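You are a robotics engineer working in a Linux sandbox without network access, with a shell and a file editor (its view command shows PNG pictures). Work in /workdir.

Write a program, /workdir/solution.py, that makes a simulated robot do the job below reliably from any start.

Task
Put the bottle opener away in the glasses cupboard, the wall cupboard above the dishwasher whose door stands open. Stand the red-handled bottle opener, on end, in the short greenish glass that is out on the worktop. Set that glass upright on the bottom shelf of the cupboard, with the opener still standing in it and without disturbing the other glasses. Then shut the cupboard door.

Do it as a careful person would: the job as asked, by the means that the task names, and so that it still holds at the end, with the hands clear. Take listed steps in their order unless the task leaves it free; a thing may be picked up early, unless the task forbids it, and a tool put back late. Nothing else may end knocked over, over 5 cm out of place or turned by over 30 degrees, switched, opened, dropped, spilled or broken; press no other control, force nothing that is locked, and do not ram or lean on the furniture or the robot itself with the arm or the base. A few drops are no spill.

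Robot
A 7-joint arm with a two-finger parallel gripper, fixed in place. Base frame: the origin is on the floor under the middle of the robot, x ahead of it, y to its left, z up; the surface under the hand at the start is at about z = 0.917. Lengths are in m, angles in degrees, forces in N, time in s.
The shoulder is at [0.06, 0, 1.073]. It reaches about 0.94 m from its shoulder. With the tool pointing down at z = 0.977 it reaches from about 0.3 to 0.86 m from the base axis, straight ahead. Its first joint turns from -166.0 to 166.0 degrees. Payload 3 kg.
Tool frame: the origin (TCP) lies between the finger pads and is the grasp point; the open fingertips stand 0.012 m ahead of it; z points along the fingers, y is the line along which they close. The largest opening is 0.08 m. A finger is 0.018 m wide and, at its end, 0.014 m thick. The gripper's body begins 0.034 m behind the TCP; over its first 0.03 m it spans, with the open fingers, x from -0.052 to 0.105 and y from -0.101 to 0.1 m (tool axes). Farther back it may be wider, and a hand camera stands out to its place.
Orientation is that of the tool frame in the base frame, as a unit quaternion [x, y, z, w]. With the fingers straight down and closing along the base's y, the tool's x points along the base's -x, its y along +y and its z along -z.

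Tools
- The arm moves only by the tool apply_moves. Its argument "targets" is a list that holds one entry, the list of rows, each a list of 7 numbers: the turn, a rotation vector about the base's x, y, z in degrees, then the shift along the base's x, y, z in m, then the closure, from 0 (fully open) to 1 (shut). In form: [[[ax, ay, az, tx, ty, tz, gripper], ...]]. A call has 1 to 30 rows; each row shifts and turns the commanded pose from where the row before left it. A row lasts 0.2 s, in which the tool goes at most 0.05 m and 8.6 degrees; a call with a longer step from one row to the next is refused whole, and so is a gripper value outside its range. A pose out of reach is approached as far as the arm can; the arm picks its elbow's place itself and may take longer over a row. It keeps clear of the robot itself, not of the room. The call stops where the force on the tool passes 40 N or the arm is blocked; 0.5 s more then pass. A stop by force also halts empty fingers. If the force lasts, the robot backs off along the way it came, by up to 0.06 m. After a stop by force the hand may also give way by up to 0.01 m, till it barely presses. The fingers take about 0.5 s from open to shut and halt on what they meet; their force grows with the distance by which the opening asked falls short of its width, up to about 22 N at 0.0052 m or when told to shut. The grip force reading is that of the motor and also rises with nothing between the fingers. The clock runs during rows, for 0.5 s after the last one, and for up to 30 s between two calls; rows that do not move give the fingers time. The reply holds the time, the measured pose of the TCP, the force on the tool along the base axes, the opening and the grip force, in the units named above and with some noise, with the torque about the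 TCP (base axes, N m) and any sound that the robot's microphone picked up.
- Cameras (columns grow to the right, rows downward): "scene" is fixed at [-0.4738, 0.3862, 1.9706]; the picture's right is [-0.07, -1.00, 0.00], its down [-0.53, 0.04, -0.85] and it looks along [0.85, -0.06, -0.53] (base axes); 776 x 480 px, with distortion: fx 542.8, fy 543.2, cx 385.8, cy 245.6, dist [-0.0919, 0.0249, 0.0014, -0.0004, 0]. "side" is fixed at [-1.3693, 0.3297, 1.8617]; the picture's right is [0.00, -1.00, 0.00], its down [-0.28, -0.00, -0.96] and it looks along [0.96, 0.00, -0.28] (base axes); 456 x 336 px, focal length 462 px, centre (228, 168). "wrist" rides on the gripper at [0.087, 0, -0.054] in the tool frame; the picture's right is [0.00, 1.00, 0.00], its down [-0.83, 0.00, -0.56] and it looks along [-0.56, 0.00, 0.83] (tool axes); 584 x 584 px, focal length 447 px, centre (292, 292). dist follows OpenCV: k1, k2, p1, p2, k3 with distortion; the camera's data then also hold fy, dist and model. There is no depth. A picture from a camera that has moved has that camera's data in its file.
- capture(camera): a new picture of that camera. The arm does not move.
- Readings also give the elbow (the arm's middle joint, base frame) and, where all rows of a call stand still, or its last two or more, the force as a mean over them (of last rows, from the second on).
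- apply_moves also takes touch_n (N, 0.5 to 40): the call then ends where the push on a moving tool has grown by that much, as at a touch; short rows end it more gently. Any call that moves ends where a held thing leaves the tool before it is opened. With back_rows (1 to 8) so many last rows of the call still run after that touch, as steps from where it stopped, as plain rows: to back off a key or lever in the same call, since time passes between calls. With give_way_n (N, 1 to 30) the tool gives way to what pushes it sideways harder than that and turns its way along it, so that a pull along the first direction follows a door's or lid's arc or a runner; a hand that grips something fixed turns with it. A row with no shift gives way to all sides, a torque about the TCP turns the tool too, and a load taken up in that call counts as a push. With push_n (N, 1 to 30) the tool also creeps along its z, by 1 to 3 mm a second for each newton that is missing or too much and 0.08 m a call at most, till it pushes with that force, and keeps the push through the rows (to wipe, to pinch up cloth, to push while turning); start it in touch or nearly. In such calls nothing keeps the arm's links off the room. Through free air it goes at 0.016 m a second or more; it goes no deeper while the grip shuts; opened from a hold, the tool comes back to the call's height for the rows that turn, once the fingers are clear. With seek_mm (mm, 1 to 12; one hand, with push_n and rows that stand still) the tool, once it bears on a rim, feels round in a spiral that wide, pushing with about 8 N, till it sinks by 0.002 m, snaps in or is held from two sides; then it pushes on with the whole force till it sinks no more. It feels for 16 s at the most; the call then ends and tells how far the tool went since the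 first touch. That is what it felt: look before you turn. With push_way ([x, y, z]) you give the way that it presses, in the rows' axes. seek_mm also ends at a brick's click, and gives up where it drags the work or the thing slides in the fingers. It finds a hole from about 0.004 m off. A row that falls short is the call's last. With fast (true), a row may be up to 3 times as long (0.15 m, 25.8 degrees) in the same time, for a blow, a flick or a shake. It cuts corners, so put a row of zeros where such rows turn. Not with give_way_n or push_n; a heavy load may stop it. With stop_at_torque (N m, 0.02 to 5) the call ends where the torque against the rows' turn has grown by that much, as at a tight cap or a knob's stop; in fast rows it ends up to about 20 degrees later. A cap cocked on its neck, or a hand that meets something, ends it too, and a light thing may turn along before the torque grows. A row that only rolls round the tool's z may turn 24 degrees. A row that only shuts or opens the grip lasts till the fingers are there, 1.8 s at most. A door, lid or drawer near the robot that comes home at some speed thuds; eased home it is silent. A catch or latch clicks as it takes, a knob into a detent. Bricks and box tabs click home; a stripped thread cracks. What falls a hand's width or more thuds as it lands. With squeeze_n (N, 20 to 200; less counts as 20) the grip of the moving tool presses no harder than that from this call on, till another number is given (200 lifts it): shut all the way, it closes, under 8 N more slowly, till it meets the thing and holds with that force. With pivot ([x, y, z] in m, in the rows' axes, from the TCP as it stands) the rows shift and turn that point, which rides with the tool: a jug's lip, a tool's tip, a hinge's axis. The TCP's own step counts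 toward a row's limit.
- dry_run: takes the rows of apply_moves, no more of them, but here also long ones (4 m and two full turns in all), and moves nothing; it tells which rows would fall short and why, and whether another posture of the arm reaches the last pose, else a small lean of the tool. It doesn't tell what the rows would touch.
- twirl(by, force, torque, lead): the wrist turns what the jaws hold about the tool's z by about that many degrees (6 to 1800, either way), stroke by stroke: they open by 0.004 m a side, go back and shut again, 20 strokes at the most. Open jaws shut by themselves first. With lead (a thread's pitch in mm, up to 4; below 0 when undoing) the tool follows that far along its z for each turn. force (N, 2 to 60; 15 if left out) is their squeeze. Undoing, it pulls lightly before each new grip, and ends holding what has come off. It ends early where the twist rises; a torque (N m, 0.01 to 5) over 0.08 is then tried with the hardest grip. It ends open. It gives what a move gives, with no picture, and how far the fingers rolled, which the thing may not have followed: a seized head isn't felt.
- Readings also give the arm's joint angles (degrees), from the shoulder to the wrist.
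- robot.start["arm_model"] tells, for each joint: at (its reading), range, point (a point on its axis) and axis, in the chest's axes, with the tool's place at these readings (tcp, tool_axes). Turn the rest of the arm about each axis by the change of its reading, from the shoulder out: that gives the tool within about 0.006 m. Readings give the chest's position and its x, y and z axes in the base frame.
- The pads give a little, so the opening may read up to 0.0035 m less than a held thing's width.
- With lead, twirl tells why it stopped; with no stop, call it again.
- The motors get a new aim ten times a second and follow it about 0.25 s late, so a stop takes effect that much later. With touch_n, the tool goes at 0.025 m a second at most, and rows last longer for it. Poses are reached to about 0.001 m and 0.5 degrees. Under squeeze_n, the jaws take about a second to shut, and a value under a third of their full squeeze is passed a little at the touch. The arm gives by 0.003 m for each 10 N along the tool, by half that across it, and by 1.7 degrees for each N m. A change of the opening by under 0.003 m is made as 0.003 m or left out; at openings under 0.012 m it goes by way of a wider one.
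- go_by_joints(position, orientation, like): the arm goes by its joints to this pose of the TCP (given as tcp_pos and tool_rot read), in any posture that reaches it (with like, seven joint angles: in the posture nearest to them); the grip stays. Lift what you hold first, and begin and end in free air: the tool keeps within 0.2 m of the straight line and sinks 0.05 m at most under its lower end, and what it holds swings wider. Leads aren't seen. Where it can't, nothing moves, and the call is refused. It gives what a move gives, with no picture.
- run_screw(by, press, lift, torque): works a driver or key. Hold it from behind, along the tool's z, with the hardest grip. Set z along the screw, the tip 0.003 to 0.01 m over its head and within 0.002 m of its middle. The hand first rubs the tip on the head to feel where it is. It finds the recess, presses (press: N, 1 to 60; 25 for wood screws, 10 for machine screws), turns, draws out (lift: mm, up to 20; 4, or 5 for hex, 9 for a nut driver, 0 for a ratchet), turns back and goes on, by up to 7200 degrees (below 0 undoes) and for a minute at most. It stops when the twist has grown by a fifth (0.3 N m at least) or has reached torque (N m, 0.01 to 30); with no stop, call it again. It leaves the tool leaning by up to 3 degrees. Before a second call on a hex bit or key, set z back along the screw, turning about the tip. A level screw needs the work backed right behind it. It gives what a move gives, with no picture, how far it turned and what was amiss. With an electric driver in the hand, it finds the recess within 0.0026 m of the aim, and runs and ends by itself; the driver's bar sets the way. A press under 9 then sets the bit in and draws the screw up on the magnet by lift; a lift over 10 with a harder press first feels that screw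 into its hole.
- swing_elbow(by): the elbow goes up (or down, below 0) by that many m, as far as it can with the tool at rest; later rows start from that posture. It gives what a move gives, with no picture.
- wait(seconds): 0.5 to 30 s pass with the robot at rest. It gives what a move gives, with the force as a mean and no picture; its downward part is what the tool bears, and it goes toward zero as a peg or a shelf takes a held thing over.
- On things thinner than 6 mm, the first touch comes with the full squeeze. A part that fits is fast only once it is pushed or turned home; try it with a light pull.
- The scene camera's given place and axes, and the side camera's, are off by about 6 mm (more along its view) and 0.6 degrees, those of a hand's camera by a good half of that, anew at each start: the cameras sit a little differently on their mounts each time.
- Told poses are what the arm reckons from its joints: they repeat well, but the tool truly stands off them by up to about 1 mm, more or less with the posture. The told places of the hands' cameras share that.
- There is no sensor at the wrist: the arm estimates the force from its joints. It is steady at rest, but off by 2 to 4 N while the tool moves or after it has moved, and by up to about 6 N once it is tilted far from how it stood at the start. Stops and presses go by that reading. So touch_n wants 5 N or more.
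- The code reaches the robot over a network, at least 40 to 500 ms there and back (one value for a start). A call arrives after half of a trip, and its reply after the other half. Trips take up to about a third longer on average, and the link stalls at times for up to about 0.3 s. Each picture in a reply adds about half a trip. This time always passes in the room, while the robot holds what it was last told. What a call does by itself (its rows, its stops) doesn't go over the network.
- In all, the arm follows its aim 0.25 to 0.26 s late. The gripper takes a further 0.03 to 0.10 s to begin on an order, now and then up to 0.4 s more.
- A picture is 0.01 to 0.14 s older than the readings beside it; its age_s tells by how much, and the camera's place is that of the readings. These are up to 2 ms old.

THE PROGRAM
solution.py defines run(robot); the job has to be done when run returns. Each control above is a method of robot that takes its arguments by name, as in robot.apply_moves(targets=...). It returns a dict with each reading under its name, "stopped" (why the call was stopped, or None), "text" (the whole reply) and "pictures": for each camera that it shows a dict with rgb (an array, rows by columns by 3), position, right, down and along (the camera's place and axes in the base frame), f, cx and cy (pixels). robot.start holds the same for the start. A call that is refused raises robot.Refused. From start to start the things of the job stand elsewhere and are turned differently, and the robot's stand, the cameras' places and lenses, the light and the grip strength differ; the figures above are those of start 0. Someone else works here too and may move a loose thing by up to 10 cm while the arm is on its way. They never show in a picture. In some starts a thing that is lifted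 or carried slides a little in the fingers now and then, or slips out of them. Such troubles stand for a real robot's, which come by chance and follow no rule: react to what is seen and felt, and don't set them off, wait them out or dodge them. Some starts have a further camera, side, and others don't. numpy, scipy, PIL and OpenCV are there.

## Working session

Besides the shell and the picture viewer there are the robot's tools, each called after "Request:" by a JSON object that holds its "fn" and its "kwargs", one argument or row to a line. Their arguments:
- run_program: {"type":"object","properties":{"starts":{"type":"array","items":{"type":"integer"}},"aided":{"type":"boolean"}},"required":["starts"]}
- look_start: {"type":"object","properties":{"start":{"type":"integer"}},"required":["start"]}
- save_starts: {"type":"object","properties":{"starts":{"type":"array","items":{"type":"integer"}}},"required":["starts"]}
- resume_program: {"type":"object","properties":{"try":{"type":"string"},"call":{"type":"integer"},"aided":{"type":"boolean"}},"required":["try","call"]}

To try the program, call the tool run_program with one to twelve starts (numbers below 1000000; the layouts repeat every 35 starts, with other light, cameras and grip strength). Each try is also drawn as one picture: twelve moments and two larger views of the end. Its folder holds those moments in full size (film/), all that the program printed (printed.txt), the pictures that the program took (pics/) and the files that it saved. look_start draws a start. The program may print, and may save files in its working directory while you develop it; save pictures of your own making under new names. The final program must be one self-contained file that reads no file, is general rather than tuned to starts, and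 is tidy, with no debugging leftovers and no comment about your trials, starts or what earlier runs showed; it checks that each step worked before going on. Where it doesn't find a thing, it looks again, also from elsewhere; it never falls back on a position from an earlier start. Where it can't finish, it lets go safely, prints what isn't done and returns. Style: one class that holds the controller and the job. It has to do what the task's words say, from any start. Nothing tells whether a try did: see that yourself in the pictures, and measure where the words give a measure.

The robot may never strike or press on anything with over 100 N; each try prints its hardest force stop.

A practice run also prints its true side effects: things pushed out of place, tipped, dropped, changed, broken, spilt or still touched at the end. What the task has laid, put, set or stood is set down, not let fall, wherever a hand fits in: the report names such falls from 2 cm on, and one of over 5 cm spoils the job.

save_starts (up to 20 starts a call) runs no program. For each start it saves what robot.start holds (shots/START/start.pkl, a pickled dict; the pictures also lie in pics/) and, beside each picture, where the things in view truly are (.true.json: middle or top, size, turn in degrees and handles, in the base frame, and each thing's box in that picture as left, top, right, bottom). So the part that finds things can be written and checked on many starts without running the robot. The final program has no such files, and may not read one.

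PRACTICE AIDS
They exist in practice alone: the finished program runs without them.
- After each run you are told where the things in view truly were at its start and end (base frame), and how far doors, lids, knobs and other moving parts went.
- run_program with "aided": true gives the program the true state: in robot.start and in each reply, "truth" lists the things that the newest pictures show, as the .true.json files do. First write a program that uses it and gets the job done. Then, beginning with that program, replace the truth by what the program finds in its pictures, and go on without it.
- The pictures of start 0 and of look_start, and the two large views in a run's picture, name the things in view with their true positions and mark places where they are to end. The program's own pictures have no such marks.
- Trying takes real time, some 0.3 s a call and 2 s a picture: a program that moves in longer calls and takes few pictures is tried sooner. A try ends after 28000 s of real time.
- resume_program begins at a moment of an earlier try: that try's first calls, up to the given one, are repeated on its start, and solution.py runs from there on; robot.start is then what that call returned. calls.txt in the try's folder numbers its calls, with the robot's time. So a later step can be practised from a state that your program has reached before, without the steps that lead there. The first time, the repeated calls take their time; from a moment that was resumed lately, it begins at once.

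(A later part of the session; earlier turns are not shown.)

```bash
cd /workdir && sed -n 865,1000p solution.py && sed -n 1120,1255p solution.py && sed -n 1466,1536p solution.py
```

```text
        return kept

    # ---- Moving

    def command(self, name, **arguments):
        """Give an order; returns why it was stopped, or the robot's refusal."""
        before = self.posture
        try:
            self.state = getattr(self.robot, name)(**arguments)
        except self.robot.Refused as refusal:
            return refusal
        self.clicked |= "click" in str(self.state.get("heard"))
        if re.search("leant on|was blocked|passed its limit", self.state["text"]):
            self.retreat = before if self.retreat is None else self.retreat
            raise Setback("the arm has met something")
        if "left the tool" in self.state["text"]:
            raise Setback("what was held has slipped out")
        return self.state["stopped"]

    def steps_through(self, poses, pace):
        """The tool's pose before and after each row that takes it through the poses."""
        steps = [self.tool]
        for pose in poses:
            shift = np.linalg.norm(pose[:3, 3] - steps[-1][:3, 3])
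            turn = np.degrees(np.linalg.norm(turn_between(steps[-1], pose)))
            count = int(max(shift / pace, turn / min(pace * 400, 6))) + 1
            steps.extend(between(steps[-1], pose, np.arange(1, count + 1) / count))
        return np.array(steps)

    def has_room(self, steps, gap=0.0):
        """Up to which of the steps the arm keeps a gap to the room, or the one that it has now."""
        safe = self.guard(self.posture[None], self.room("inside", "glass", "opener"), [], gap)
        return np.cumprod(safe(self.track(steps[1:]))) > 0

    def sweep(self, poses, pace, touch=None):
        """Take the tool through the poses; with touch, tells whether it met something."""
        steps = self.steps_through(poses, pace)
        if not self.has_room(steps, -0.02 if touch else 0.0).all():
            raise Setback("there is no room for the arm")
        steps = np.linalg.inv(self.base) @ steps
        rows = np.c_[np.degrees(turn_between(steps[:-1], steps[1:])), np.diff(steps[:, :3, 3], axis=0),
                     np.full(len(steps) - 1, self.closure)]
        options = {"touch_n": touch} if touch else {}
        for part in np.array_split(rows, (len(rows) + 29) // 30):
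            stopped = self.command("apply_moves", targets=[part.tolist()], **options)
            if stopped and (not touch or isinstance(stopped, self.robot.Refused)):
                raise Setback(f"the move was stopped: {stopped}")
            if stopped:
                return True
        return False

    def glide(self, goal, pace=0.015, touch=None):
        return self.sweep([goal], pace, touch)

    def jump(self, posture):
        """Go to a posture by the joints; tells whether the robot has done so."""
        pose = link_frames(np.eye(4), posture)[0, -1]
        return not self.command("go_by_joints", position=pose[:3, 3].tolist(), like=posture.tolist(),
                                orientation=Rotation.from_matrix(pose[:3, :3]).as_quat().tolist())

    def follow(self, way):
        """Go through the postures in short moves: by rows, or by the joints where rows stray.

        It ends early where neither is safe, or where the arm has come far off the way.
        """
        for goal in way:
            start = self.posture
            pieces = int(np.abs((goal - start) * JOINT_WEIGHT).max() / 30) + 1
            for posture in np.linspace(start, goal, pieces + 1)[1:]:
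                line = np.linspace(self.posture, posture, 9)
                poses = link_frames(self.base, line[1:])[:, -1]
                by_rows, safe = self.track(poses), self.guard(line[::8], self.room(), self.hand, 0.012)
                rows_do = safe(by_rows).all()
                by_joints = not rows_do or self.travel(by_rows[-1], posture) > 3
                if not (by_joints and plain(posture)[0] and safe(line).all() and self.jump(posture)):
                    if not rows_do:
                        return
                    self.sweep(poses, 0.04)
                if self.travel(self.posture, posture) > 25:
                    return

    def reach(self, postures):
        """Go by a clear way to one of the postures, or as near as the arm will; returns its number."""
        for _ in range(4):
            way, number = self.route(postures)
            self.follow(way)
            if alike(self.tool, link_frames(self.base, postures[number])[0, -1], 0.015, 4):
                return number
        raise Setback("the arm does not get to where it should")

    def go(self, legs, costs, what):
        """Go to the beginning of the best set of legs; returns its number."""
        postures, which = self.choose(legs, costs, what)
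        return which[self.reach(postures)]

    def creep(self, goal):
        """Glide slowly to a pose, where nothing should be in the way."""
        for _ in range(3):
            if not self.glide(goal, 0.004, touch=7):
                return
        raise Setback("something is in the hand's way")

    def set_fingers(self, *closures):
        """Take the fingers through the closures, a row for each; returns their opening."""
        self.closure = closures[-1]
        self.command("apply_moves", targets=[[[0] * 6 + [float(c)] for c in closures]])
        return self.state["width"]

    def set_down(self, pose, beyond):
        """Lower what is held till it rests; tells whether it does so at about that pose."""
        height = np.inf
        while self.glide(shifted(pose, -beyond * UP), 0.003, touch=6):
            before, height = height, self.tool[2, 3] - pose[2, 3]
            if height < 0.004 or before - height < 0.003:
                return height < 0.018
        return False

    def release(self):
        """Open the fingers, slowly at first."""
        held = 1 - self.state["width"] / 0.08
        if self.set_fingers(*np.maximum(held - np.array([0, 0.05, 0.1, 0.2, 0.4, 1, 1]), 0)) < 0.075:
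            raise Setback("the fingers do not open")
        self.grip = self.carry = None

    def ease_off(self, shift):
        """Shift the hand as far as there is room."""
        steps = self.steps_through([shifted(self.tool, shift)], 0.01)
        self.glide(steps[self.has_room(steps, 0.012)][-1], 0.01)

    def draw_back(self, distance, rise):
        """Take the hand back from where its fingers point, and up."""
        self.ease_off(rise * UP - distance * self.tool[:3, 2] * (1, 1, 0))

    # ---- Looking

    def shot(self, picture):
            self.guess_door()
        raise Setback("the cupboard door is not to be seen")

    def see_glass(self, picture, near, span):
        """Tell whether the glass stands within a span of a spot; note it, and the opener in it."""
        for score, rim in find_rims(picture, near + GLASS_HEIGHT * UP, span, GLASS_RADIUS - 0.001, 0.8):
            free = distances(rim - 0.03 * UP, FURNITURE_SOLIDS).min() > 0.02
            if score > (0.24 if span < 0.1 else 0.35) and free and rim[0] > -0.29 and rim[1] < 0.03:
                self.glass, self.play = rim - GLASS_HEIGHT * UP, 0.0
                match, lean = (0, None) if self.grip else find_standing_opener(picture, self.glass)
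                self.lean = lean if match > 0.7 else None
                return True
        return False

    def find_glass(self):
        for picture, spot in self.look_round(self.glass):
            if self.see_glass(picture, spot, 0.3):
                return
            self.play = 0.1
        raise Setback("the green glass is not to be seen standing on the worktop")

    def find_opener(self):
        near = self.opener[0] if self.opener else self.glass
        for picture, _ in self.look_round(near):
            match, *opener = find_lying_opener(picture)
            if match > 0.87:
                self.opener = opener
                self.see_glass(picture, self.glass, 0.1)
                return
        raise Setback("the bottle opener is not to be seen lying on the worktop")

    def check_grip(self):
        """Make sure that the opener is still between the fingers."""
        match = held_opener_match(seen_from(self.camera, self.picture()), *self.grip)
        if match < 0.6 or not 0.008 < self.state["width"] < 0.03:
            raise Setback("the opener is not held as it should be")

    def home_in(self, plan, find, what):
        """Go to a thing and look again, till it is where it was planned for; returns the poses."""
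        for _ in range(4):
            number = self.go(*plan(), what)
            find()
            poses = [leg[0][number] for leg in plan()[0]]
            if alike(self.tool, poses[0], 0.02, 10):
                return poses
        raise Setback(f"{what} does not stay in its place")

    # ---- The opener

    def plan_pick(self):
        """Legs and costs for taking the opener near its butt, or anyhow, so as to move it first."""
        along, flip, slant, roll = grid((0, 0.025, 0.05), (0, 180), (20, 12, 4, -3, -18), (0, -7, 7, -11, 11))
        awkward = (along > 0) | (flip > 0) | (slant < -3)
        middle, way = self.opener
        grasps = aim(middle + along[:, None] * way, azimuth_of(-way) + flip, 90 + slant, roll)
        lowest = np.abs(grasps[:, 2, :3]) @ (0.009, 0.028, FINGERTIP)  # corner of the fingertips
        grasps[:, 2, 3] = WORKTOP + lowest + 0.0015
        return ([(shifted(grasps, 0.065 * UP), self.room(), finger_balls(0.08)),
                 (grasps, self.room("opener"), [])],
                (20 - slant) / 4 + (roll / 5) ** 4 + 30 * awkward)

    def pick_opener(self):
        _, grasp = self.home_in(self.plan_pick, self.find_opener, "the opener")
        self.set_fingers(0.5)
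        self.glide(shifted(grasp, 0.05 * UP))
        self.creep(shifted(grasp, 0.009 * UP))
        for closure in (0.66, 0.68):
            if not self.glide(grasp, 0.002, touch=6):
                break
            self.glide(shifted(self.tool, 0.0015 * UP))
            self.set_fingers(closure)
        if not 0.008 < self.set_fingers(0.68, 0.74, 0.8, 1, 1, 1) < 0.03:
            raise Setback("the fingers missed the opener")
        middle, way = self.opener
        to_tool = np.linalg.inv(self.tool)
        self.grip = apply(to_tool, middle) * (1, 0, 1), unit(to_tool[:3, :3] @ way * (1, 0, 1))
        self.opener = None
        self.glide(shifted(grasp, 0.085 * UP), 0.008)

    def lay_opener(self):
        """Lay the opener down on a free part of the worktop, where it is easy to take again."""
        middle, way = self.grip
        x, y, azimuth = grid(*SPARE_PLACES, range(0, 360, 30))
        downs = aim(place(x, y, OPENER_AXIS), azimuth, 90 - np.degrees(np.arctan(way[2] / way[0])))
        downs = shifted(downs, -downs[:, :3, :3] @ middle)
        grasps = aim(place(x, y, WORKTOP + 0.05), azimuth + 180 * (way[0] > 0), 105)
        postures, which = self.postures_for(grasps)
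        again = np.full(len(x), 50.0)
        np.minimum.at(again, which, self.strain(postures, self.clearance(postures, self.room(), [])))
        number = self.go([(shifted(downs, 0.06 * UP), self.room(), self.hand), (downs, self.room(), [])],
                         self.crowding(x, y, "opener") + again, "a free part of the worktop")
        self.glide(shifted(downs[number], 0.03 * UP))
        self.set_down(downs[number], 0.02)
        self.opener = apply(self.tool, middle), self.tool[:3, :3] @ way
        self.set_fingers(0.7, 0.6, 0.5, 0.36)
        self.glide(shifted(self.tool, 0.03 * UP))
        self.release()
        self.draw_back(0, 0.04)

    def stand_opener(self, side):
        """Lower the opener head first into the glass, leaning away from the hand, and let go.

        The hand comes from about the side from which it will take the glass.
        """
        azimuth, lean = grid(range(-100, 101, 10), (13, 20))
        back = -heading(azimuth)

        def plan():
            middle, way = self.grip
            tips = self.glass + GLASS_FLOOR * UP + back * lean[:, None] * 0.0005
            pitch = np.degrees(np.arctan2(way[2], -way[0])) + lean
            downs = aim(tips, azimuth, pitch)
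            downs = shifted(downs, -downs[:, :3, :3] @ (middle + OPENER_TIP * way))
            overs = shifted(downs, (GLASS_HEIGHT + 0.015) * UP)
            views = aim(overs[:, :3, 3] + 0.115 * back, azimuth, np.maximum(pitch, 33))
            return ([(views, self.room(), self.hand),
                     (overs, self.room("glass"), self.hand), (downs, self.room(), finger_balls(0.08)),
                     (shifted(downs, 0.07 * back + 0.04 * UP), self.room(), [])],
                    np.abs(wrap(azimuth - side)) / 25 + (lean - 13) / 3)

        def look():
            self.find_glass()
            self.check_grip()

        _, over, down, away = self.home_in(plan, look, "the glass")
        self.glide(over)
        self.glide(shifted(down, 0.07 * UP))
        if not self.set_down(down, 0.01):
            self.glide(over)
            raise Setback("the opener did not come to rest in the glass")
        self.release()
        self.glide(away, 0.01)

    # ---- The glass

    def shelf_spots(self, room):
        raise Setback("the door does not stay shut")

    # ---- The whole job

    def go_on(self):
        """Do what is left to do."""
        if self.door is None:
            self.calibrate_camera()
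            self.find_kitchen_roughly()
        if self.tumblers is None:
            self.survey()
        if self.doubt > 2:
            self.find_door()
        if self.glass is None or self.glass[2] < SHELF:
            self.find_glass()
            if self.lean is None:
                self.undone = [STAND, SHELVE, SHUT]
                self.find_opener()
                side = self.make_room()
                self.pick_opener()
                if self.grip[1][0] > 0 or abs(self.grip[0][0]) > 0.015:  # not held as it has to be
                    self.lay_opener()
                    self.pick_opener()
                self.stand_opener(side)
                self.find_glass()
            if self.lean is None:
                raise Setback("the opener does not stand in the glass")
            self.undone = [SHELVE, SHUT]
            self.shelve_glass()
        if SHELVE in self.undone:
            self.check_shelf()
            if self.glass[0] < LEAST_DEPTH:
                self.push_glass_in()
                self.check_shelf()
            self.undone = [SHUT]
        self.shut_door()
        self.undone = []

    def let_go(self):
        """Back away from what the arm has met, put down whatever is held and open the hand."""
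        if self.retreat is not None:
            with suppress(Setback):
                self.follow([self.retreat])
            self.retreat = None
            if self.door is not None:
                self.guess_door()
        if self.grip and self.state["width"] > 0.008:
            self.lay_opener()
        elif self.carry is not None and self.state["width"] > 0.05:
            self.return_glass()
        elif self.carry is not None:
            self.leave_glass()
        elif self.closure:
            self.release()

    def work(self):
        for _ in range(12):
            try:
                self.let_go()
                self.go_on()
                print("Done: the glass stands in the shut cupboard with the opener in it.")
                return
            except Setback as trouble:
                print(f"Setback: {trouble}.")
        with suppress(Setback):
            self.let_go()
        print("Not done:", "; ".join(self.undone) + ".")


def run(robot):
    Job(robot).work()
```

```bash
cd /workdir && python - <<'EOF'
import cv2, numpy as np
r='runs/032_start374/pics/'
ims=[]
for n in ['033','042','058','075','076','093','097','104','112','127','128','135']:
    im=cv2.resize(cv2.imread(r+n+'_wrist.png'),(400,400),interpolation=cv2.INTER_AREA)
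    cv2.putText(im,n,(5,20),0,0.7,(0,255,255),2); ims.append(im)
cv2.imwrite('look_374.png',np.vstack([np.hstack(ims[i:i+4]) for i in range(0,12,4)]))
EOF
ls runs/032_start374 runs/032_start374/film; cat runs/032_start374/printed.txt
```

```text
runs/032_start374:
calls.txt
film
film.png
pics
printed.txt
solution.py

runs/032_start374/film:
00_0s.png
01_27s.png
02_38s.png
03_64s.png
04_92s.png
05_115s.png
06_134s.png
07_159s.png
08_197s.png
09_238s.png
10_267s.png
11_321s.png
Setback: the fingers missed the opener.
Setback: the opener did not come to rest in the glass.
Done: the glass stands in the shut cupboard with the opener in it.
```

View /workdir/look_374.png

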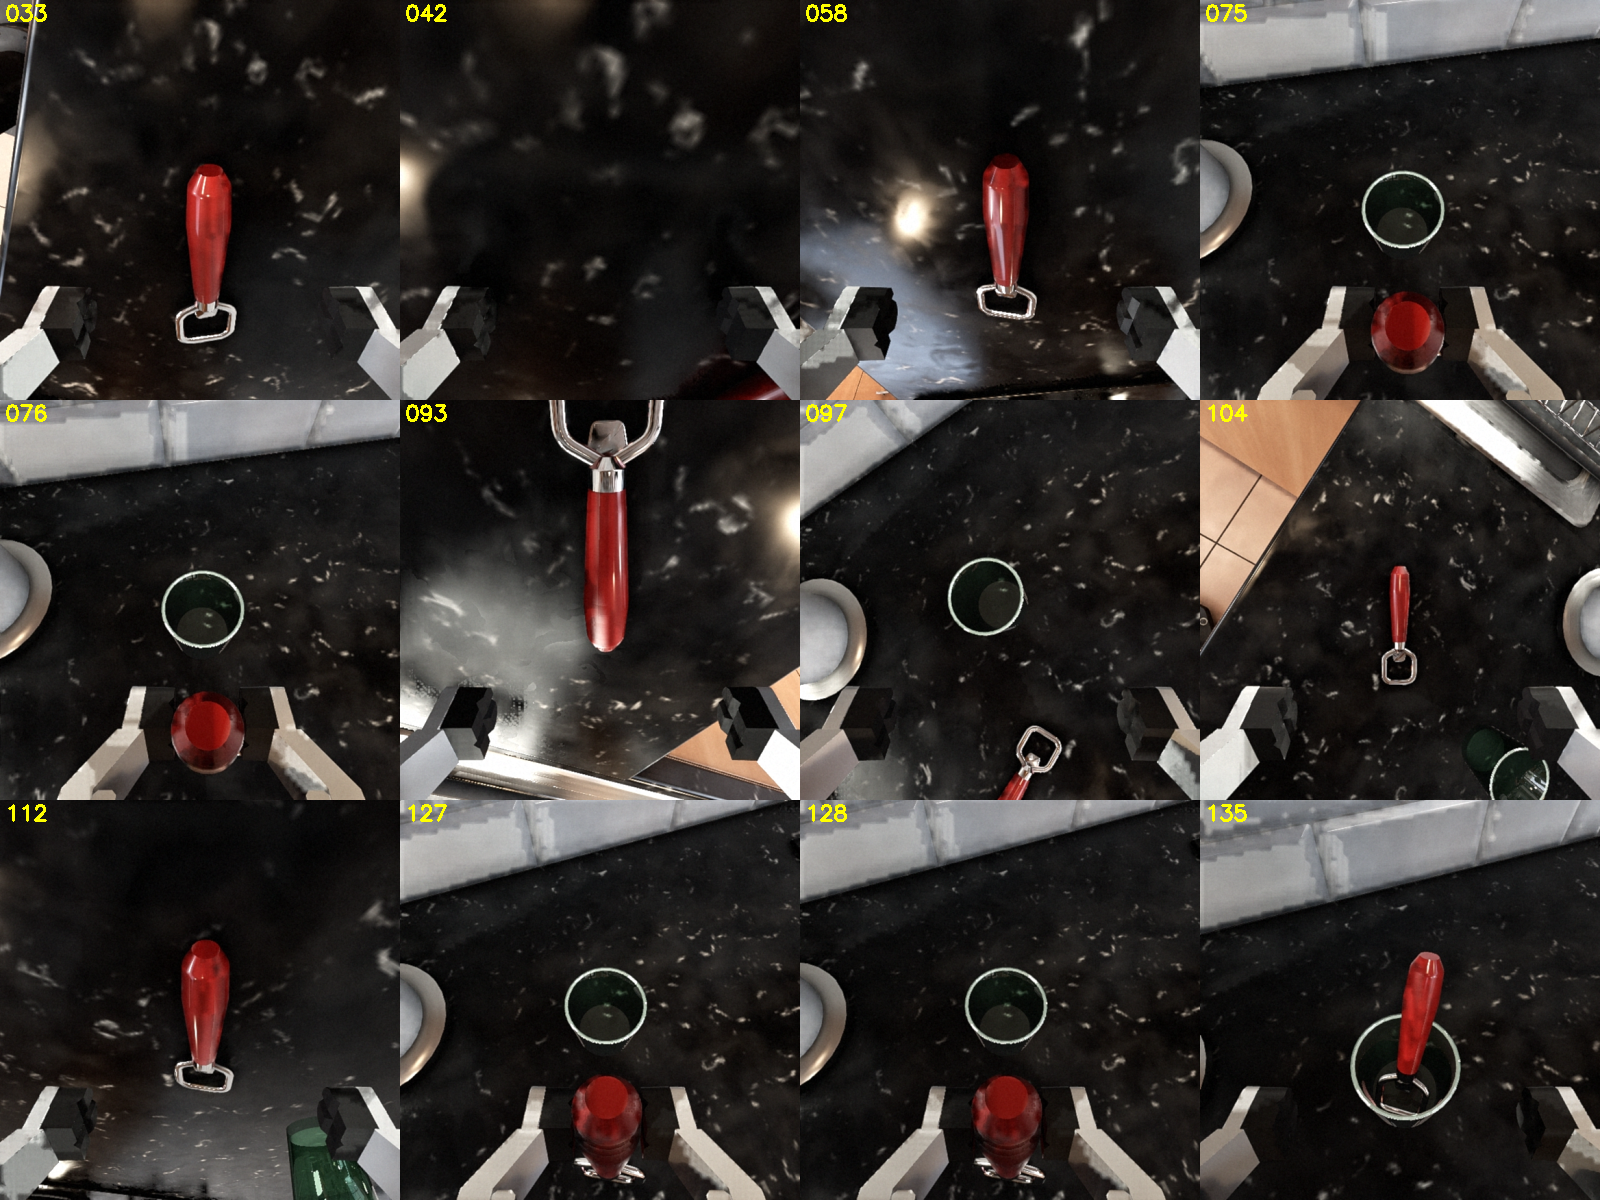

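```bash
cd /workdir && sed -n 455,590p solution.py && sed -n 998,1056p solution.py && cat build.sh && cat src/90_dev.py && ls
```

```text
                          for way in (width, -width))
            total += np.nan_to_num(np.tanh(more - less)).mean(1) / 3
    return total


def search(score, spans, count):
    """Where within three spans about zero a score of many places at once is greatest.

    The best nodes of a grid are followed into ever finer grids, as the peak may be narrow.
    """
    steps, around = np.array(spans) / (count // 2), grid(*[(-1, 0, 1)] * 3).T
    nodes = grid(*[np.arange(count) - count // 2] * 3).T
    for _ in range(4):
        best = nodes[np.argsort(score(*(nodes * steps).T))[-200:]]
        nodes, steps = np.unique(np.vstack(2 * best[:, None] + around), axis=0), steps / 2
    scores = score(*(nodes * steps).T)
    return nodes[scores.argmax()] * steps, scores.max()


def finger_score(picture, opening, shifts):
    """How well a picture in the tool frame shows both fingers, if they are shifted so."""
    return sum(edge_score(picture, PAD_EDGES, shifted(np.diag([1.0, side, 1, 1]),
                                                      shifts + (0, side * opening / 2, 0)))
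               for side in (-1, 1))


def find_rims(picture, middle, span, radius, contrast):
    """Level, bright rings within a span of a point, best first, as (score, place)."""
    size = max(int(picture["f"] * 0.004 / np.linalg.norm(picture["position"] - middle)), 2)
    disc = cv2.getStructuringElement(cv2.MORPH_ELLIPSE, (2 * size + 1,) * 2)
    ridges = np.tanh(cv2.morphologyEx(shades(picture)["light"], cv2.MORPH_TOPHAT, disc) / contrast)
    steps = np.arange(-span - 0.045, span + 0.045, 0.001)
    plane = middle + place(steps[:, None], steps, 0)
    off = np.abs(np.hypot(*np.mgrid[-45:46, -45:46]) / 1000 - radius)
    on, beside = off < 0.001, (off > 0.004) & (off < 0.008)
    scores = cv2.filter2D(sample(ridges, project(picture, plane)), -1,
                          on / on.sum() - beside / beside.sum())[45:-45, 45:-45]
    plane, rims = plane[45:-45, 45:-45], []
    for _ in range(10):
        best = np.unravel_index(scores.argmax(), scores.shape)
        rims.append((scores[best], plane[best]))
        scores[np.linalg.norm(plane - plane[best], axis=-1) < 2 * radius - 0.005] = -1
    return rims


def red_patches(picture):
    """The outlines of the largest red patches, without their blur and their dim reflections."""
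    red, green, blue = np.moveaxis(smooth(picture, 1.0), -1, 0)
    excess, near, far = red - green, np.ones((7, 7)), np.ones((41, 41))
    mask = (excess > 0.3 * (red + green) + 6) & (green - blue < 0.3 * excess)
    mask &= excess > np.maximum(cv2.dilate(excess, near) / 2, cv2.dilate(excess * mask, far) / 4)
    mask = cv2.morphologyEx(np.uint8(mask), cv2.MORPH_CLOSE, near)
    outlines = cv2.findContours(mask, cv2.RETR_EXTERNAL, cv2.CHAIN_APPROX_SIMPLE)[0]
    return [outline[:, 0] for outline in sorted(outlines, key=cv2.contourArea, reverse=True)[:4]
            if cv2.contourArea(outline) > 150]


def filled(picture, pixels):
    mask = np.zeros(picture["rgb"].shape[:2], np.uint8)
    return cv2.fillConvexPoly(mask, cv2.convexHull(np.int32(pixels * 16)), 1, shift=4)


def handle_match(picture, patch, middle, way):
    """The overlap of a filled patch with the opener's handle, if that points along the way."""
    across = unit(np.cross(way, (0.3, 0.5, 0.8)))
    circle = heading(np.arange(0, 360, 20.0))[:, :2] @ (across, np.cross(way, across))
    points = np.vstack([middle + along * way + radius * circle for along, radius in HANDLE])
    handle = filled(picture, project(picture, points))
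    return cv2.countNonZero(handle & patch) / max(cv2.countNonZero(handle | patch), 1)


def find_lying_opener(picture):
    """The best match for the opener on the worktop, its middle and the way to its head."""
    best = (0.0, None, None)
    for outline in red_patches(picture):
        rays = pixel_rays(picture, outline) @ camera_pose(picture)[:3, :3].T
        if rays[:, 2].max() > -0.1:
            continue
        points = picture["position"] + rays * (OPENER_AXIS - picture["position"][2]) / rays[:, 2:]
        (x, y), (length, width), angle = cv2.minAreaRect(np.float32(points[:, :2]))
        if not 0.05 < max(length, width) < 0.2:
            continue
        patch = filled(picture, outline)
        for head in angle + 90 * (width > length) + np.array([0, 180]):
            start = (*((x, y) - 0.022 * heading(head)[:2]), head)
            found, match = climb(lambda v: handle_match(picture, patch, place(*v[:2], OPENER_AXIS),
                                                        heading(v[2])), start, (0.004, 0.004, 4), 4)
            middle, way = place(*found[:2], OPENER_AXIS), heading(found[2])
            ring = middle + OPENER_RING * way - 0.007 * UP
            match += min(find_rims(picture, ring, 0.006, RING_RADIUS, 0.6)[0][0], 0.4) / 2
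            if match > best[0]:
                best = (match, middle, way)
    return best


def find_standing_opener(picture, foot):
    """The best match for the opener in a glass with its foot there, and the azimuth of its lean."""
    def match(patch, lean, tilt, off):
        way = -unit(UP + np.tan(np.radians(tilt)) * heading(lean))
        at_rim = foot + GLASS_HEIGHT * UP + min(abs(off), 0.027) * heading(lean)
        middle = at_rim - way * ((GLASS_HEIGHT - GLASS_FLOOR) / way[2] + OPENER_TIP)
        return handle_match(picture, patch, middle, way) * (abs(tilt) < 42)

    best = (0.0, None)
    for outline in red_patches(picture):
        patch = filled(picture, outline)
        start = max(grid(range(0, 360, 15), (14, 24, 34), [0.023]).T, key=lambda v: match(patch, *v))
        found, score = climb(lambda v: match(patch, *v), start, (8, 5, 0.003), 2)
        if score > best[0]:
            best = (score, found[0])
    return best


def held_opener_match(picture, middle, way):
    """The best match for the opener between the fingers, about as given in the tool frame."""
    def match(patch, x, z, angle):
        turned = Rotation.from_euler("y", angle, degrees=True).apply(way)
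        change = np.hypot(x, z) / 0.5 + abs(angle) / 1000
        return handle_match(picture, patch, middle + (x, 0, z), turned) - change

    best = 0.0
    for outline, angle in product(red_patches(picture), (0, 20, 45, 70)):
        patch = filled(picture, outline)
        best = max(best, climb(lambda v: match(patch, *v), (0, 0, angle), (0.003, 0.003, 6), 3)[1])
    return best

STAND = "stand the bottle opener in the green glass"
SHELVE = "set that glass on the bottom shelf"
SHUT = "shut the cupboard door"

Setback = RuntimeError  # a step did not go as planned


class Job:
    """The controller and the job."""

    # ---- Looking

    def shot(self, picture):
        """A picture with the balls of the arm as it stands, in the base frame."""
        frames = link_frames(np.eye(4), self.posture)
        middles, radii = place_balls(frames, LINK_BALLS[:-1] + (LINK_BALLS[-1] + self.hand,))
        return picture, (middles[0], radii + 0.005)

    def picture(self):
        """A picture of the hand camera, with the camera's place in the kitchen."""
        picture = self.robot.capture(camera="wrist")["pictures"]["wrist"]
        return seen_from(self.tool @ self.camera, picture)

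    def look_at(self, point, distance, dips, azimuths=range(0, 360, 15)):
        """A picture of a point from about that far, looking down by one of the dips."""
        azimuth, dip, roll, scale = grid(azimuths, dips, range(0, 360, 30), (1, 0.85, 1.2))
        views = aim(point, azimuth, dip) @ flat_pose(0, 0, roll)
        views = shifted(views, -views[:, :3, 2] * (distance * scale)[:, None])
        self.go([(views @ np.linalg.inv(self.camera), self.room(), self.hand)],
                np.abs(dip - dips[0]) / 10 + (scale != 1), "a place to look from")
        return self.picture()

    def look_round(self, near):
        """Pictures of the worktop with the spot that each shows, first where a thing last was."""
        spots = [place(x, y, WORKTOP) for x, y in LOOKOUTS]
        if near is not None:
            yield self.picture(), near
            self.draw_back(0.04, np.clip(1.1 - self.tool[2, 3], 0, 0.12))
            spots.insert(0, near)
        for dips, spot in product(((75, 60), (50, 40)), spots):
            try:
                picture = self.look_at(spot, 0.36, dips)
            except Setback:
                if self.retreat is not None or self.state["stopped"]:
                    raise
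            else:
                yield picture, spot

    def turn_hand(self):
        """Turn the hand a little where it is, for another view while the room is unknown."""
        self.command("apply_moves", targets=[[[0, 0, 5, 0, 0, 0, self.closure]] * 4], touch_n=8)

    def calibrate_camera(self):
        """Correct the hand camera's told place by where it sees the fingers at two openings."""
        for _ in range(3):
            views = []
            for closure in (0.7, 0.25):
                opening = self.set_fingers(closure, closure)
                views.append((seen_from(self.camera, self.picture()), opening))
            self.release()
            off, score = search(lambda *v: sum(finger_score(*view, place(*v)) for view in views),
                                (0.018,) * 3, 29)
            if score > 6:
                self.camera = shifted(self.camera, -off)
                return
            self.turn_hand()
        raise Setback("the hand camera does not show the fingers")

    def find_kitchen_roughly(self):
cd /workdir; cat src/[1-8]*.py > solution.py; [ -n "$1" ] && cat src/90_$1.py >> solution.py; python3 -m py_compile solution.py


import sys; sys.path.insert(0, '/workdir')
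import devlog
run = devlog.instrument(globals())
__pycache__
brief.sh
build.sh
calls.py
devlog.py
ed.py
jumps.npy
look_374.png
m0.txt
m1.txt
mock.py
mont.py
near.py
pics
pr.sh
runs
sheet026.png
sheet027.png
sheet_032.png
shelf_sheet.py
shots
showlog.py
solution.py
src
src_v1
src_v2
src_v3
src_v4
src_v5
src_v6
src_v6_final
src_v7
src_v8
st_1.txt
st_2.txt
st_3.txt
st_a.txt
st_b.txt
st_base.txt
start0
stress.sh
stsum.sh
sub.py
summ.py
t_224.py
t_24.py
t_cal.py
t_cal2.py
t_carry.py
t_dens.py
t_dev.py
t_door.py
t_door2.py
t_door3.py
t_edges.py
t_far.py
t_fid.py
t_head.py
t_hob.py
t_jumps.py
t_loc.py
t_loc2.py
t_loc3.py
t_loc4.py
t_loc5.py
t_loc6.py
t_loc7.py
t_loc8.py
t_moves.py
t_plan.py
t_red.py
t_ret.py
t_rim2.py
t_sag.py
t_slipstat.py
t_stress.py
t_survey.py
t_track.py
t_tumb.py
t_yaw.py
t_yaw2.py
truth.py
v
vlog.py
wire.py
```

```bash
cd /workdir && sed -n 1,130p solution.py; cat runs/032_start374/pics/076_wrist.json; ls runs | cut -d_ -f1 | uniq -c; ls runs/029*/ | head -20
```

```text
"""Stand the bottle opener in the green glass, put the glass in the cupboard, shut the door.

Places are in the kitchen frame: its origin is on the floor under the cupboard door's hinge,
x points into the wall, y to the left and z up. Where that frame lies is found from the pictures.
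Lengths are in m and angles in degrees.
"""
import re
from contextlib import suppress
from itertools import product

import cv2
import numpy as np
from scipy.spatial.transform import Rotation

UP = np.array([0.0, 0.0, 1.0])

# The arm: modified Denavit-Hartenberg rows (a, d, alpha), and how its readings map to them.
SHOULDER = (0.06, 0.0, 1.073)
LINKS = ((0, 0, 0), (0, 0, -90), (0, 0.316, 90), (0.0825, 0, 90),
         (-0.0825, 0.384, -90), (0, 0, 90), (0.088, 0.207, 90))
JOINT_SIGN = np.array([1, 1, 1, -1, 1, -1, 1])
JOINT_ZERO = np.array([0, 0, 0, 0, 0, 180, 180])
JOINT_WEIGHT = np.array([1.0, 1.0, 1.0, 1.0, 0.7, 0.7, 0.5])
LEVER = 0.2  # the shift that counts as much as a turn of one radian

# Balls (x, y, z, radius) that cover each link in its own frame; the last is the tool frame.
LINK_BALLS = (
    [(0, 0, -0.25, 0.09), (0, 0, -0.15, 0.065), (0, 0, -0.05, 0.065), (0, -0.075, 0, 0.06)],
    [(0, 0, 0.075, 0.06), (0, -0.07, 0.03, 0.062), (0, -0.13, 0, 0.06), (0, -0.19, 0, 0.06)],
    [(0, 0, -0.07, 0.06), (0.04, 0.025, -0.035, 0.06), (0.0825, 0.06, 0, 0.06)],
    [(0, 0, 0.06, 0.06), (0, 0, 0, 0.058), (-0.04, 0.04, 0.025, 0.06), (-0.0825, 0.09, 0, 0.06)],
    [(0, 0, -0.23, 0.06), (0, 0.03, -0.175, 0.056), (0, 0.07, -0.12, 0.044),
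     (0, 0.085, -0.065, 0.044), (0, 0.085, 0, 0.054), (0, 0.04, 0, 0.052)],
    [(0, 0, 0.01, 0.052), (0.045, 0.005, 0.01, 0.054), (0.088, 0.045, 0, 0.048),
     (0.088, -0.01, 0, 0.048)],
    [(0, 0, -0.14, 0.048), (0, 0, -0.112, 0.046), (0, 0.07, -0.108, 0.018)]
    + [(x, y, -0.122, 0.024) for x in (-0.018, 0.018) for y in (-0.05, -0.075)]
    + [(0, y, -0.053, 0.021) for y in np.linspace(-0.081, 0.081, 7)]
    + [(0, y, -0.082, 0.03) for y in np.linspace(-0.072, 0.072, 5)]
    + [(-0.043, y, z, 0.012) for y in (-0.007, 0.007) for z in (-0.054, -0.068)]
    + [(0.06, 0, -0.076, 0.012), (0.092, 0, -0.06, 0.02)],
)
FINGERTIP = 0.012

# The kitchen's furniture as boxes (x0, x1, y0, y1, z0, z1) with the look of their surface.
WORKTOP, SHELF = 0.91, 1.364
SHELF_FRONT, SHELF_RIGHT = 0.011, -0.568
DOOR_WIDTH, DOOR_FACE, DOOR_BOTTOM, DOOR_SWING = 0.582, -0.009, 1.347, 105
DARK, WOOD, PALE, MIXED = range(4)
FURNITURE = (
    ((-0.294, 0.32, -2.2, 0.06, 0.87, WORKTOP), DARK),       # worktop
    ((-0.32, 0.3, -2.2, 0.6, 0.0, 0.87), MIXED),             # oven and dishwasher
    ((-0.27, 0.25, -1.2, -0.605, WORKTOP, 0.917), DARK),     # hob
    ((-0.21, 0.22, -1.16, -0.655, WORKTOP, 0.962), DARK),    # pan supports
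    ((-1.2, -0.3, 0.03, 0.6, 0.12, 0.87), WOOD),             # sink unit
    ((-1.21, -0.3, 0.005, 0.06, 0.87, WORKTOP), DARK),       # worktop round the sink
    ((-1.21, -0.9, 0.06, 0.6, 0.87, WORKTOP), DARK),
    ((-0.9, 0.3, 0.06, 0.6, 0.87, 0.915), MIXED),            # sink
    ((-0.3, 0.14, 0.1, 0.52, WORKTOP, 1.05), MIXED),         # dish rack
    ((0.31, 0.5, -2.2, 0.8, 0.0, 2.6), PALE),                # tiled wall
    ((-1.21, 0.3, 0.6, 0.8, 0.0, 2.6), PALE),                # window wall
    ((-1.85, -1.21, 0.27, 0.8, 0.0, 2.6), PALE),             # pillar
    ((-0.17, 0.3, -1.21, -0.625, 1.86, 1.9), MIXED),         # cooker hood
    ((-0.01, 0.3, -2.4, -1.28, 1.315, 2.1), WOOD),           # next wall cupboard
    ((-0.019, 0.3, -0.595, 0.012, 1.315, 1.346), WOOD),      # pelmet
    ((SHELF_FRONT, 0.3, SHELF_RIGHT, -0.015, 1.346, SHELF), PALE),  # bottom shelf
    ((0.032, 0.3, SHELF_RIGHT, -0.015, 1.582, 2.064), PALE),  # shelves above it
    ((0.283, 0.3, SHELF_RIGHT, -0.015, SHELF, 1.582), PALE),  # back panel
    ((SHELF_FRONT, 0.3, -0.587, SHELF_RIGHT, 1.346, 2.064), WOOD),  # side panels
    ((SHELF_FRONT, 0.3, -0.015, 0.004, 1.346, 2.064), WOOD),
    ((0.013, 0.3, SHELF_RIGHT, -0.567, SHELF, 2.064), PALE),  # their linings
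    ((0.013, 0.3, -0.016, -0.015, SHELF, 2.064), PALE),
)
DOOR_PARTS = (
    ((DOOR_FACE, 0.009, -DOOR_WIDTH, 0.0, DOOR_BOTTOM, 2.063), WOOD),
    ((-0.044, DOOR_FACE, -0.537, -0.523, 1.38, 1.58), MIXED),  # handle
)
KITCHEN_ROLL = ((0.127, -0.018), 0.075, WORKTOP, 1.2)
ROBOT_STAND = (  # in the base frame
    ((-0.195, -0.115, 0.125, 0.205, 0.7, 1.55), MIXED),
    ((-0.23, -0.04, 0.1, 0.26, 1.49, 1.64), MIXED),
    ((-0.23, 0.17, -0.17, 0.22, 0.0, 0.745), MIXED),
)

# Edges to look for: one end, the other end, the way to the side with more of a shade, that shade.
PAD_EDGES = (  # of a shut finger's black pad, in the tool frame
    ((0.009, 0.0091, -0.004), (0.009, 0.0091, 0.011), (0, 1, 0), "light"),
    ((0.008, 0.0081, -0.005), (-0.007, 0.0081, -0.005), (0, 1, 0), "light"),
)
KITCHEN_EDGES = (
    ((SHELF_FRONT, -0.56, 1.349), (SHELF_FRONT, -0.1, 1.349), (0, 0, -1), "wood"),
    ((SHELF_FRONT, SHELF_RIGHT, 1.37), (SHELF_FRONT, SHELF_RIGHT, 1.6), (0, -1, 0), "wood"),
    ((SHELF_FRONT, -0.585, 1.37), (SHELF_FRONT, -0.585, 1.6), (0, 1, 0), "wood"),
    ((0.31, -0.75, WORKTOP), (0.31, -0.1, WORKTOP), (0, 0, 1), "light"),
    ((-0.292, -0.6, WORKTOP), (-0.292, -0.02, WORKTOP), (-1, 0, 0), "light"),
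)
DOOR_EDGE = ((DOOR_FACE, -DOOR_WIDTH, DOOR_BOTTOM), (DOOR_FACE, -DOOR_WIDTH, 1.65), (0, 1, 0), "wood")
DOOR_FROM_INSIDE = (
    DOOR_EDGE, ((-DOOR_FACE, -0.05, DOOR_BOTTOM), (-DOOR_FACE, -DOOR_WIDTH, DOOR_BOTTOM), (0, 0, 1), "wood"))
DOOR_FROM_OUTSIDE = (
    DOOR_EDGE, ((-0.037, -0.524, 1.38), (-0.037, -0.524, 1.58), (0, 1, 0), "wood"),
    ((-0.037, -0.536, 1.38), (-0.037, -0.536, 1.58), (0, -1, 0), "wood"))

# The things of the job.
GLASS_RADIUS, GLASS_HEIGHT, GLASS_FLOOR = 0.035, 0.08, 0.012
TUMBLER_RADIUS, TUMBLER_HEIGHT = 0.035, 0.095
HANDLE = ((-0.022, 0.0058), (-0.011, 0.0106), (0.007, 0.011), (0.035, 0.009), (0.065, 0.0058))
OPENER_TIP = 0.118  # from the thickest part of its handle, which is called its middle here
OPENER_BALLS = ((-0.008, 0.015), (0.015, 0.014), (0.04, 0.013), (0.065, 0.014), (0.097, 0.023))
OPENER_AXIS = WORKTOP + 0.0115
OPENER_RING, RING_RADIUS = 0.099, 0.018  # its steel head

# Places on the worktop to look at, and the x and y values of those where things may be put down.
LOOKOUTS = ((-0.04, -0.38), (-0.04, -0.18), (-0.04, -0.58),
            (0.13, -0.5), (0.13, -0.28), (-0.18, -0.5), (-0.18, -0.2))
SPARE_PLACES = (-0.14, -0.04), (-0.45, -0.35, -0.25, -0.15)

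# How the glass is held: the grip's height over its foot, how far the grip stays short of its axis
# so that the gripper's body clears the rim, and the foot's height over the shelf.
GRIP_HEIGHT, GRIP_SHORT, LIFT = 0.064, 0.006, 0.016
# How far into the cupboard it is to stand, and how far at least so that the door clears the opener.
DEPTH, LEAST_DEPTH = 0.092, 0.074


def unit(v):
    return v / (np.linalg.norm(v, axis=-1, keepdims=True) + 1e-12)


def heading(azimuth):
    a = np.radians(azimuth)
{"position": [0.6021, 0.4034, 1.2333], "right": [-0.1716, -0.9851, 0.0021], "down": [-0.9075, 0.1572, -0.3894], "along": [0.3833, -0.0688, -0.9211], "f": 447.1, "cx": 292.0, "cy": 292.0, "age_s": 0.083}      1 003
      1 004
      1 005
      1 006
      3 007
      1 008
      1 009
      1 010
      1 011
      4 012
     12 013
      1 014
      3 015
     12 016
     12 017
     12 018
     12 019
     12 025
     12 026
     12 027
      4 028
     12 029
     12 030
     12 031
     11 032
runs/029_start109/:
calls.txt
dev.txt
film
film.png
log.pkl
pics
printed.txt
solution.py

runs/029_start112/:
calls.txt
dev.txt
film
film.png
log.pkl
pics
printed.txt
solution.py
```

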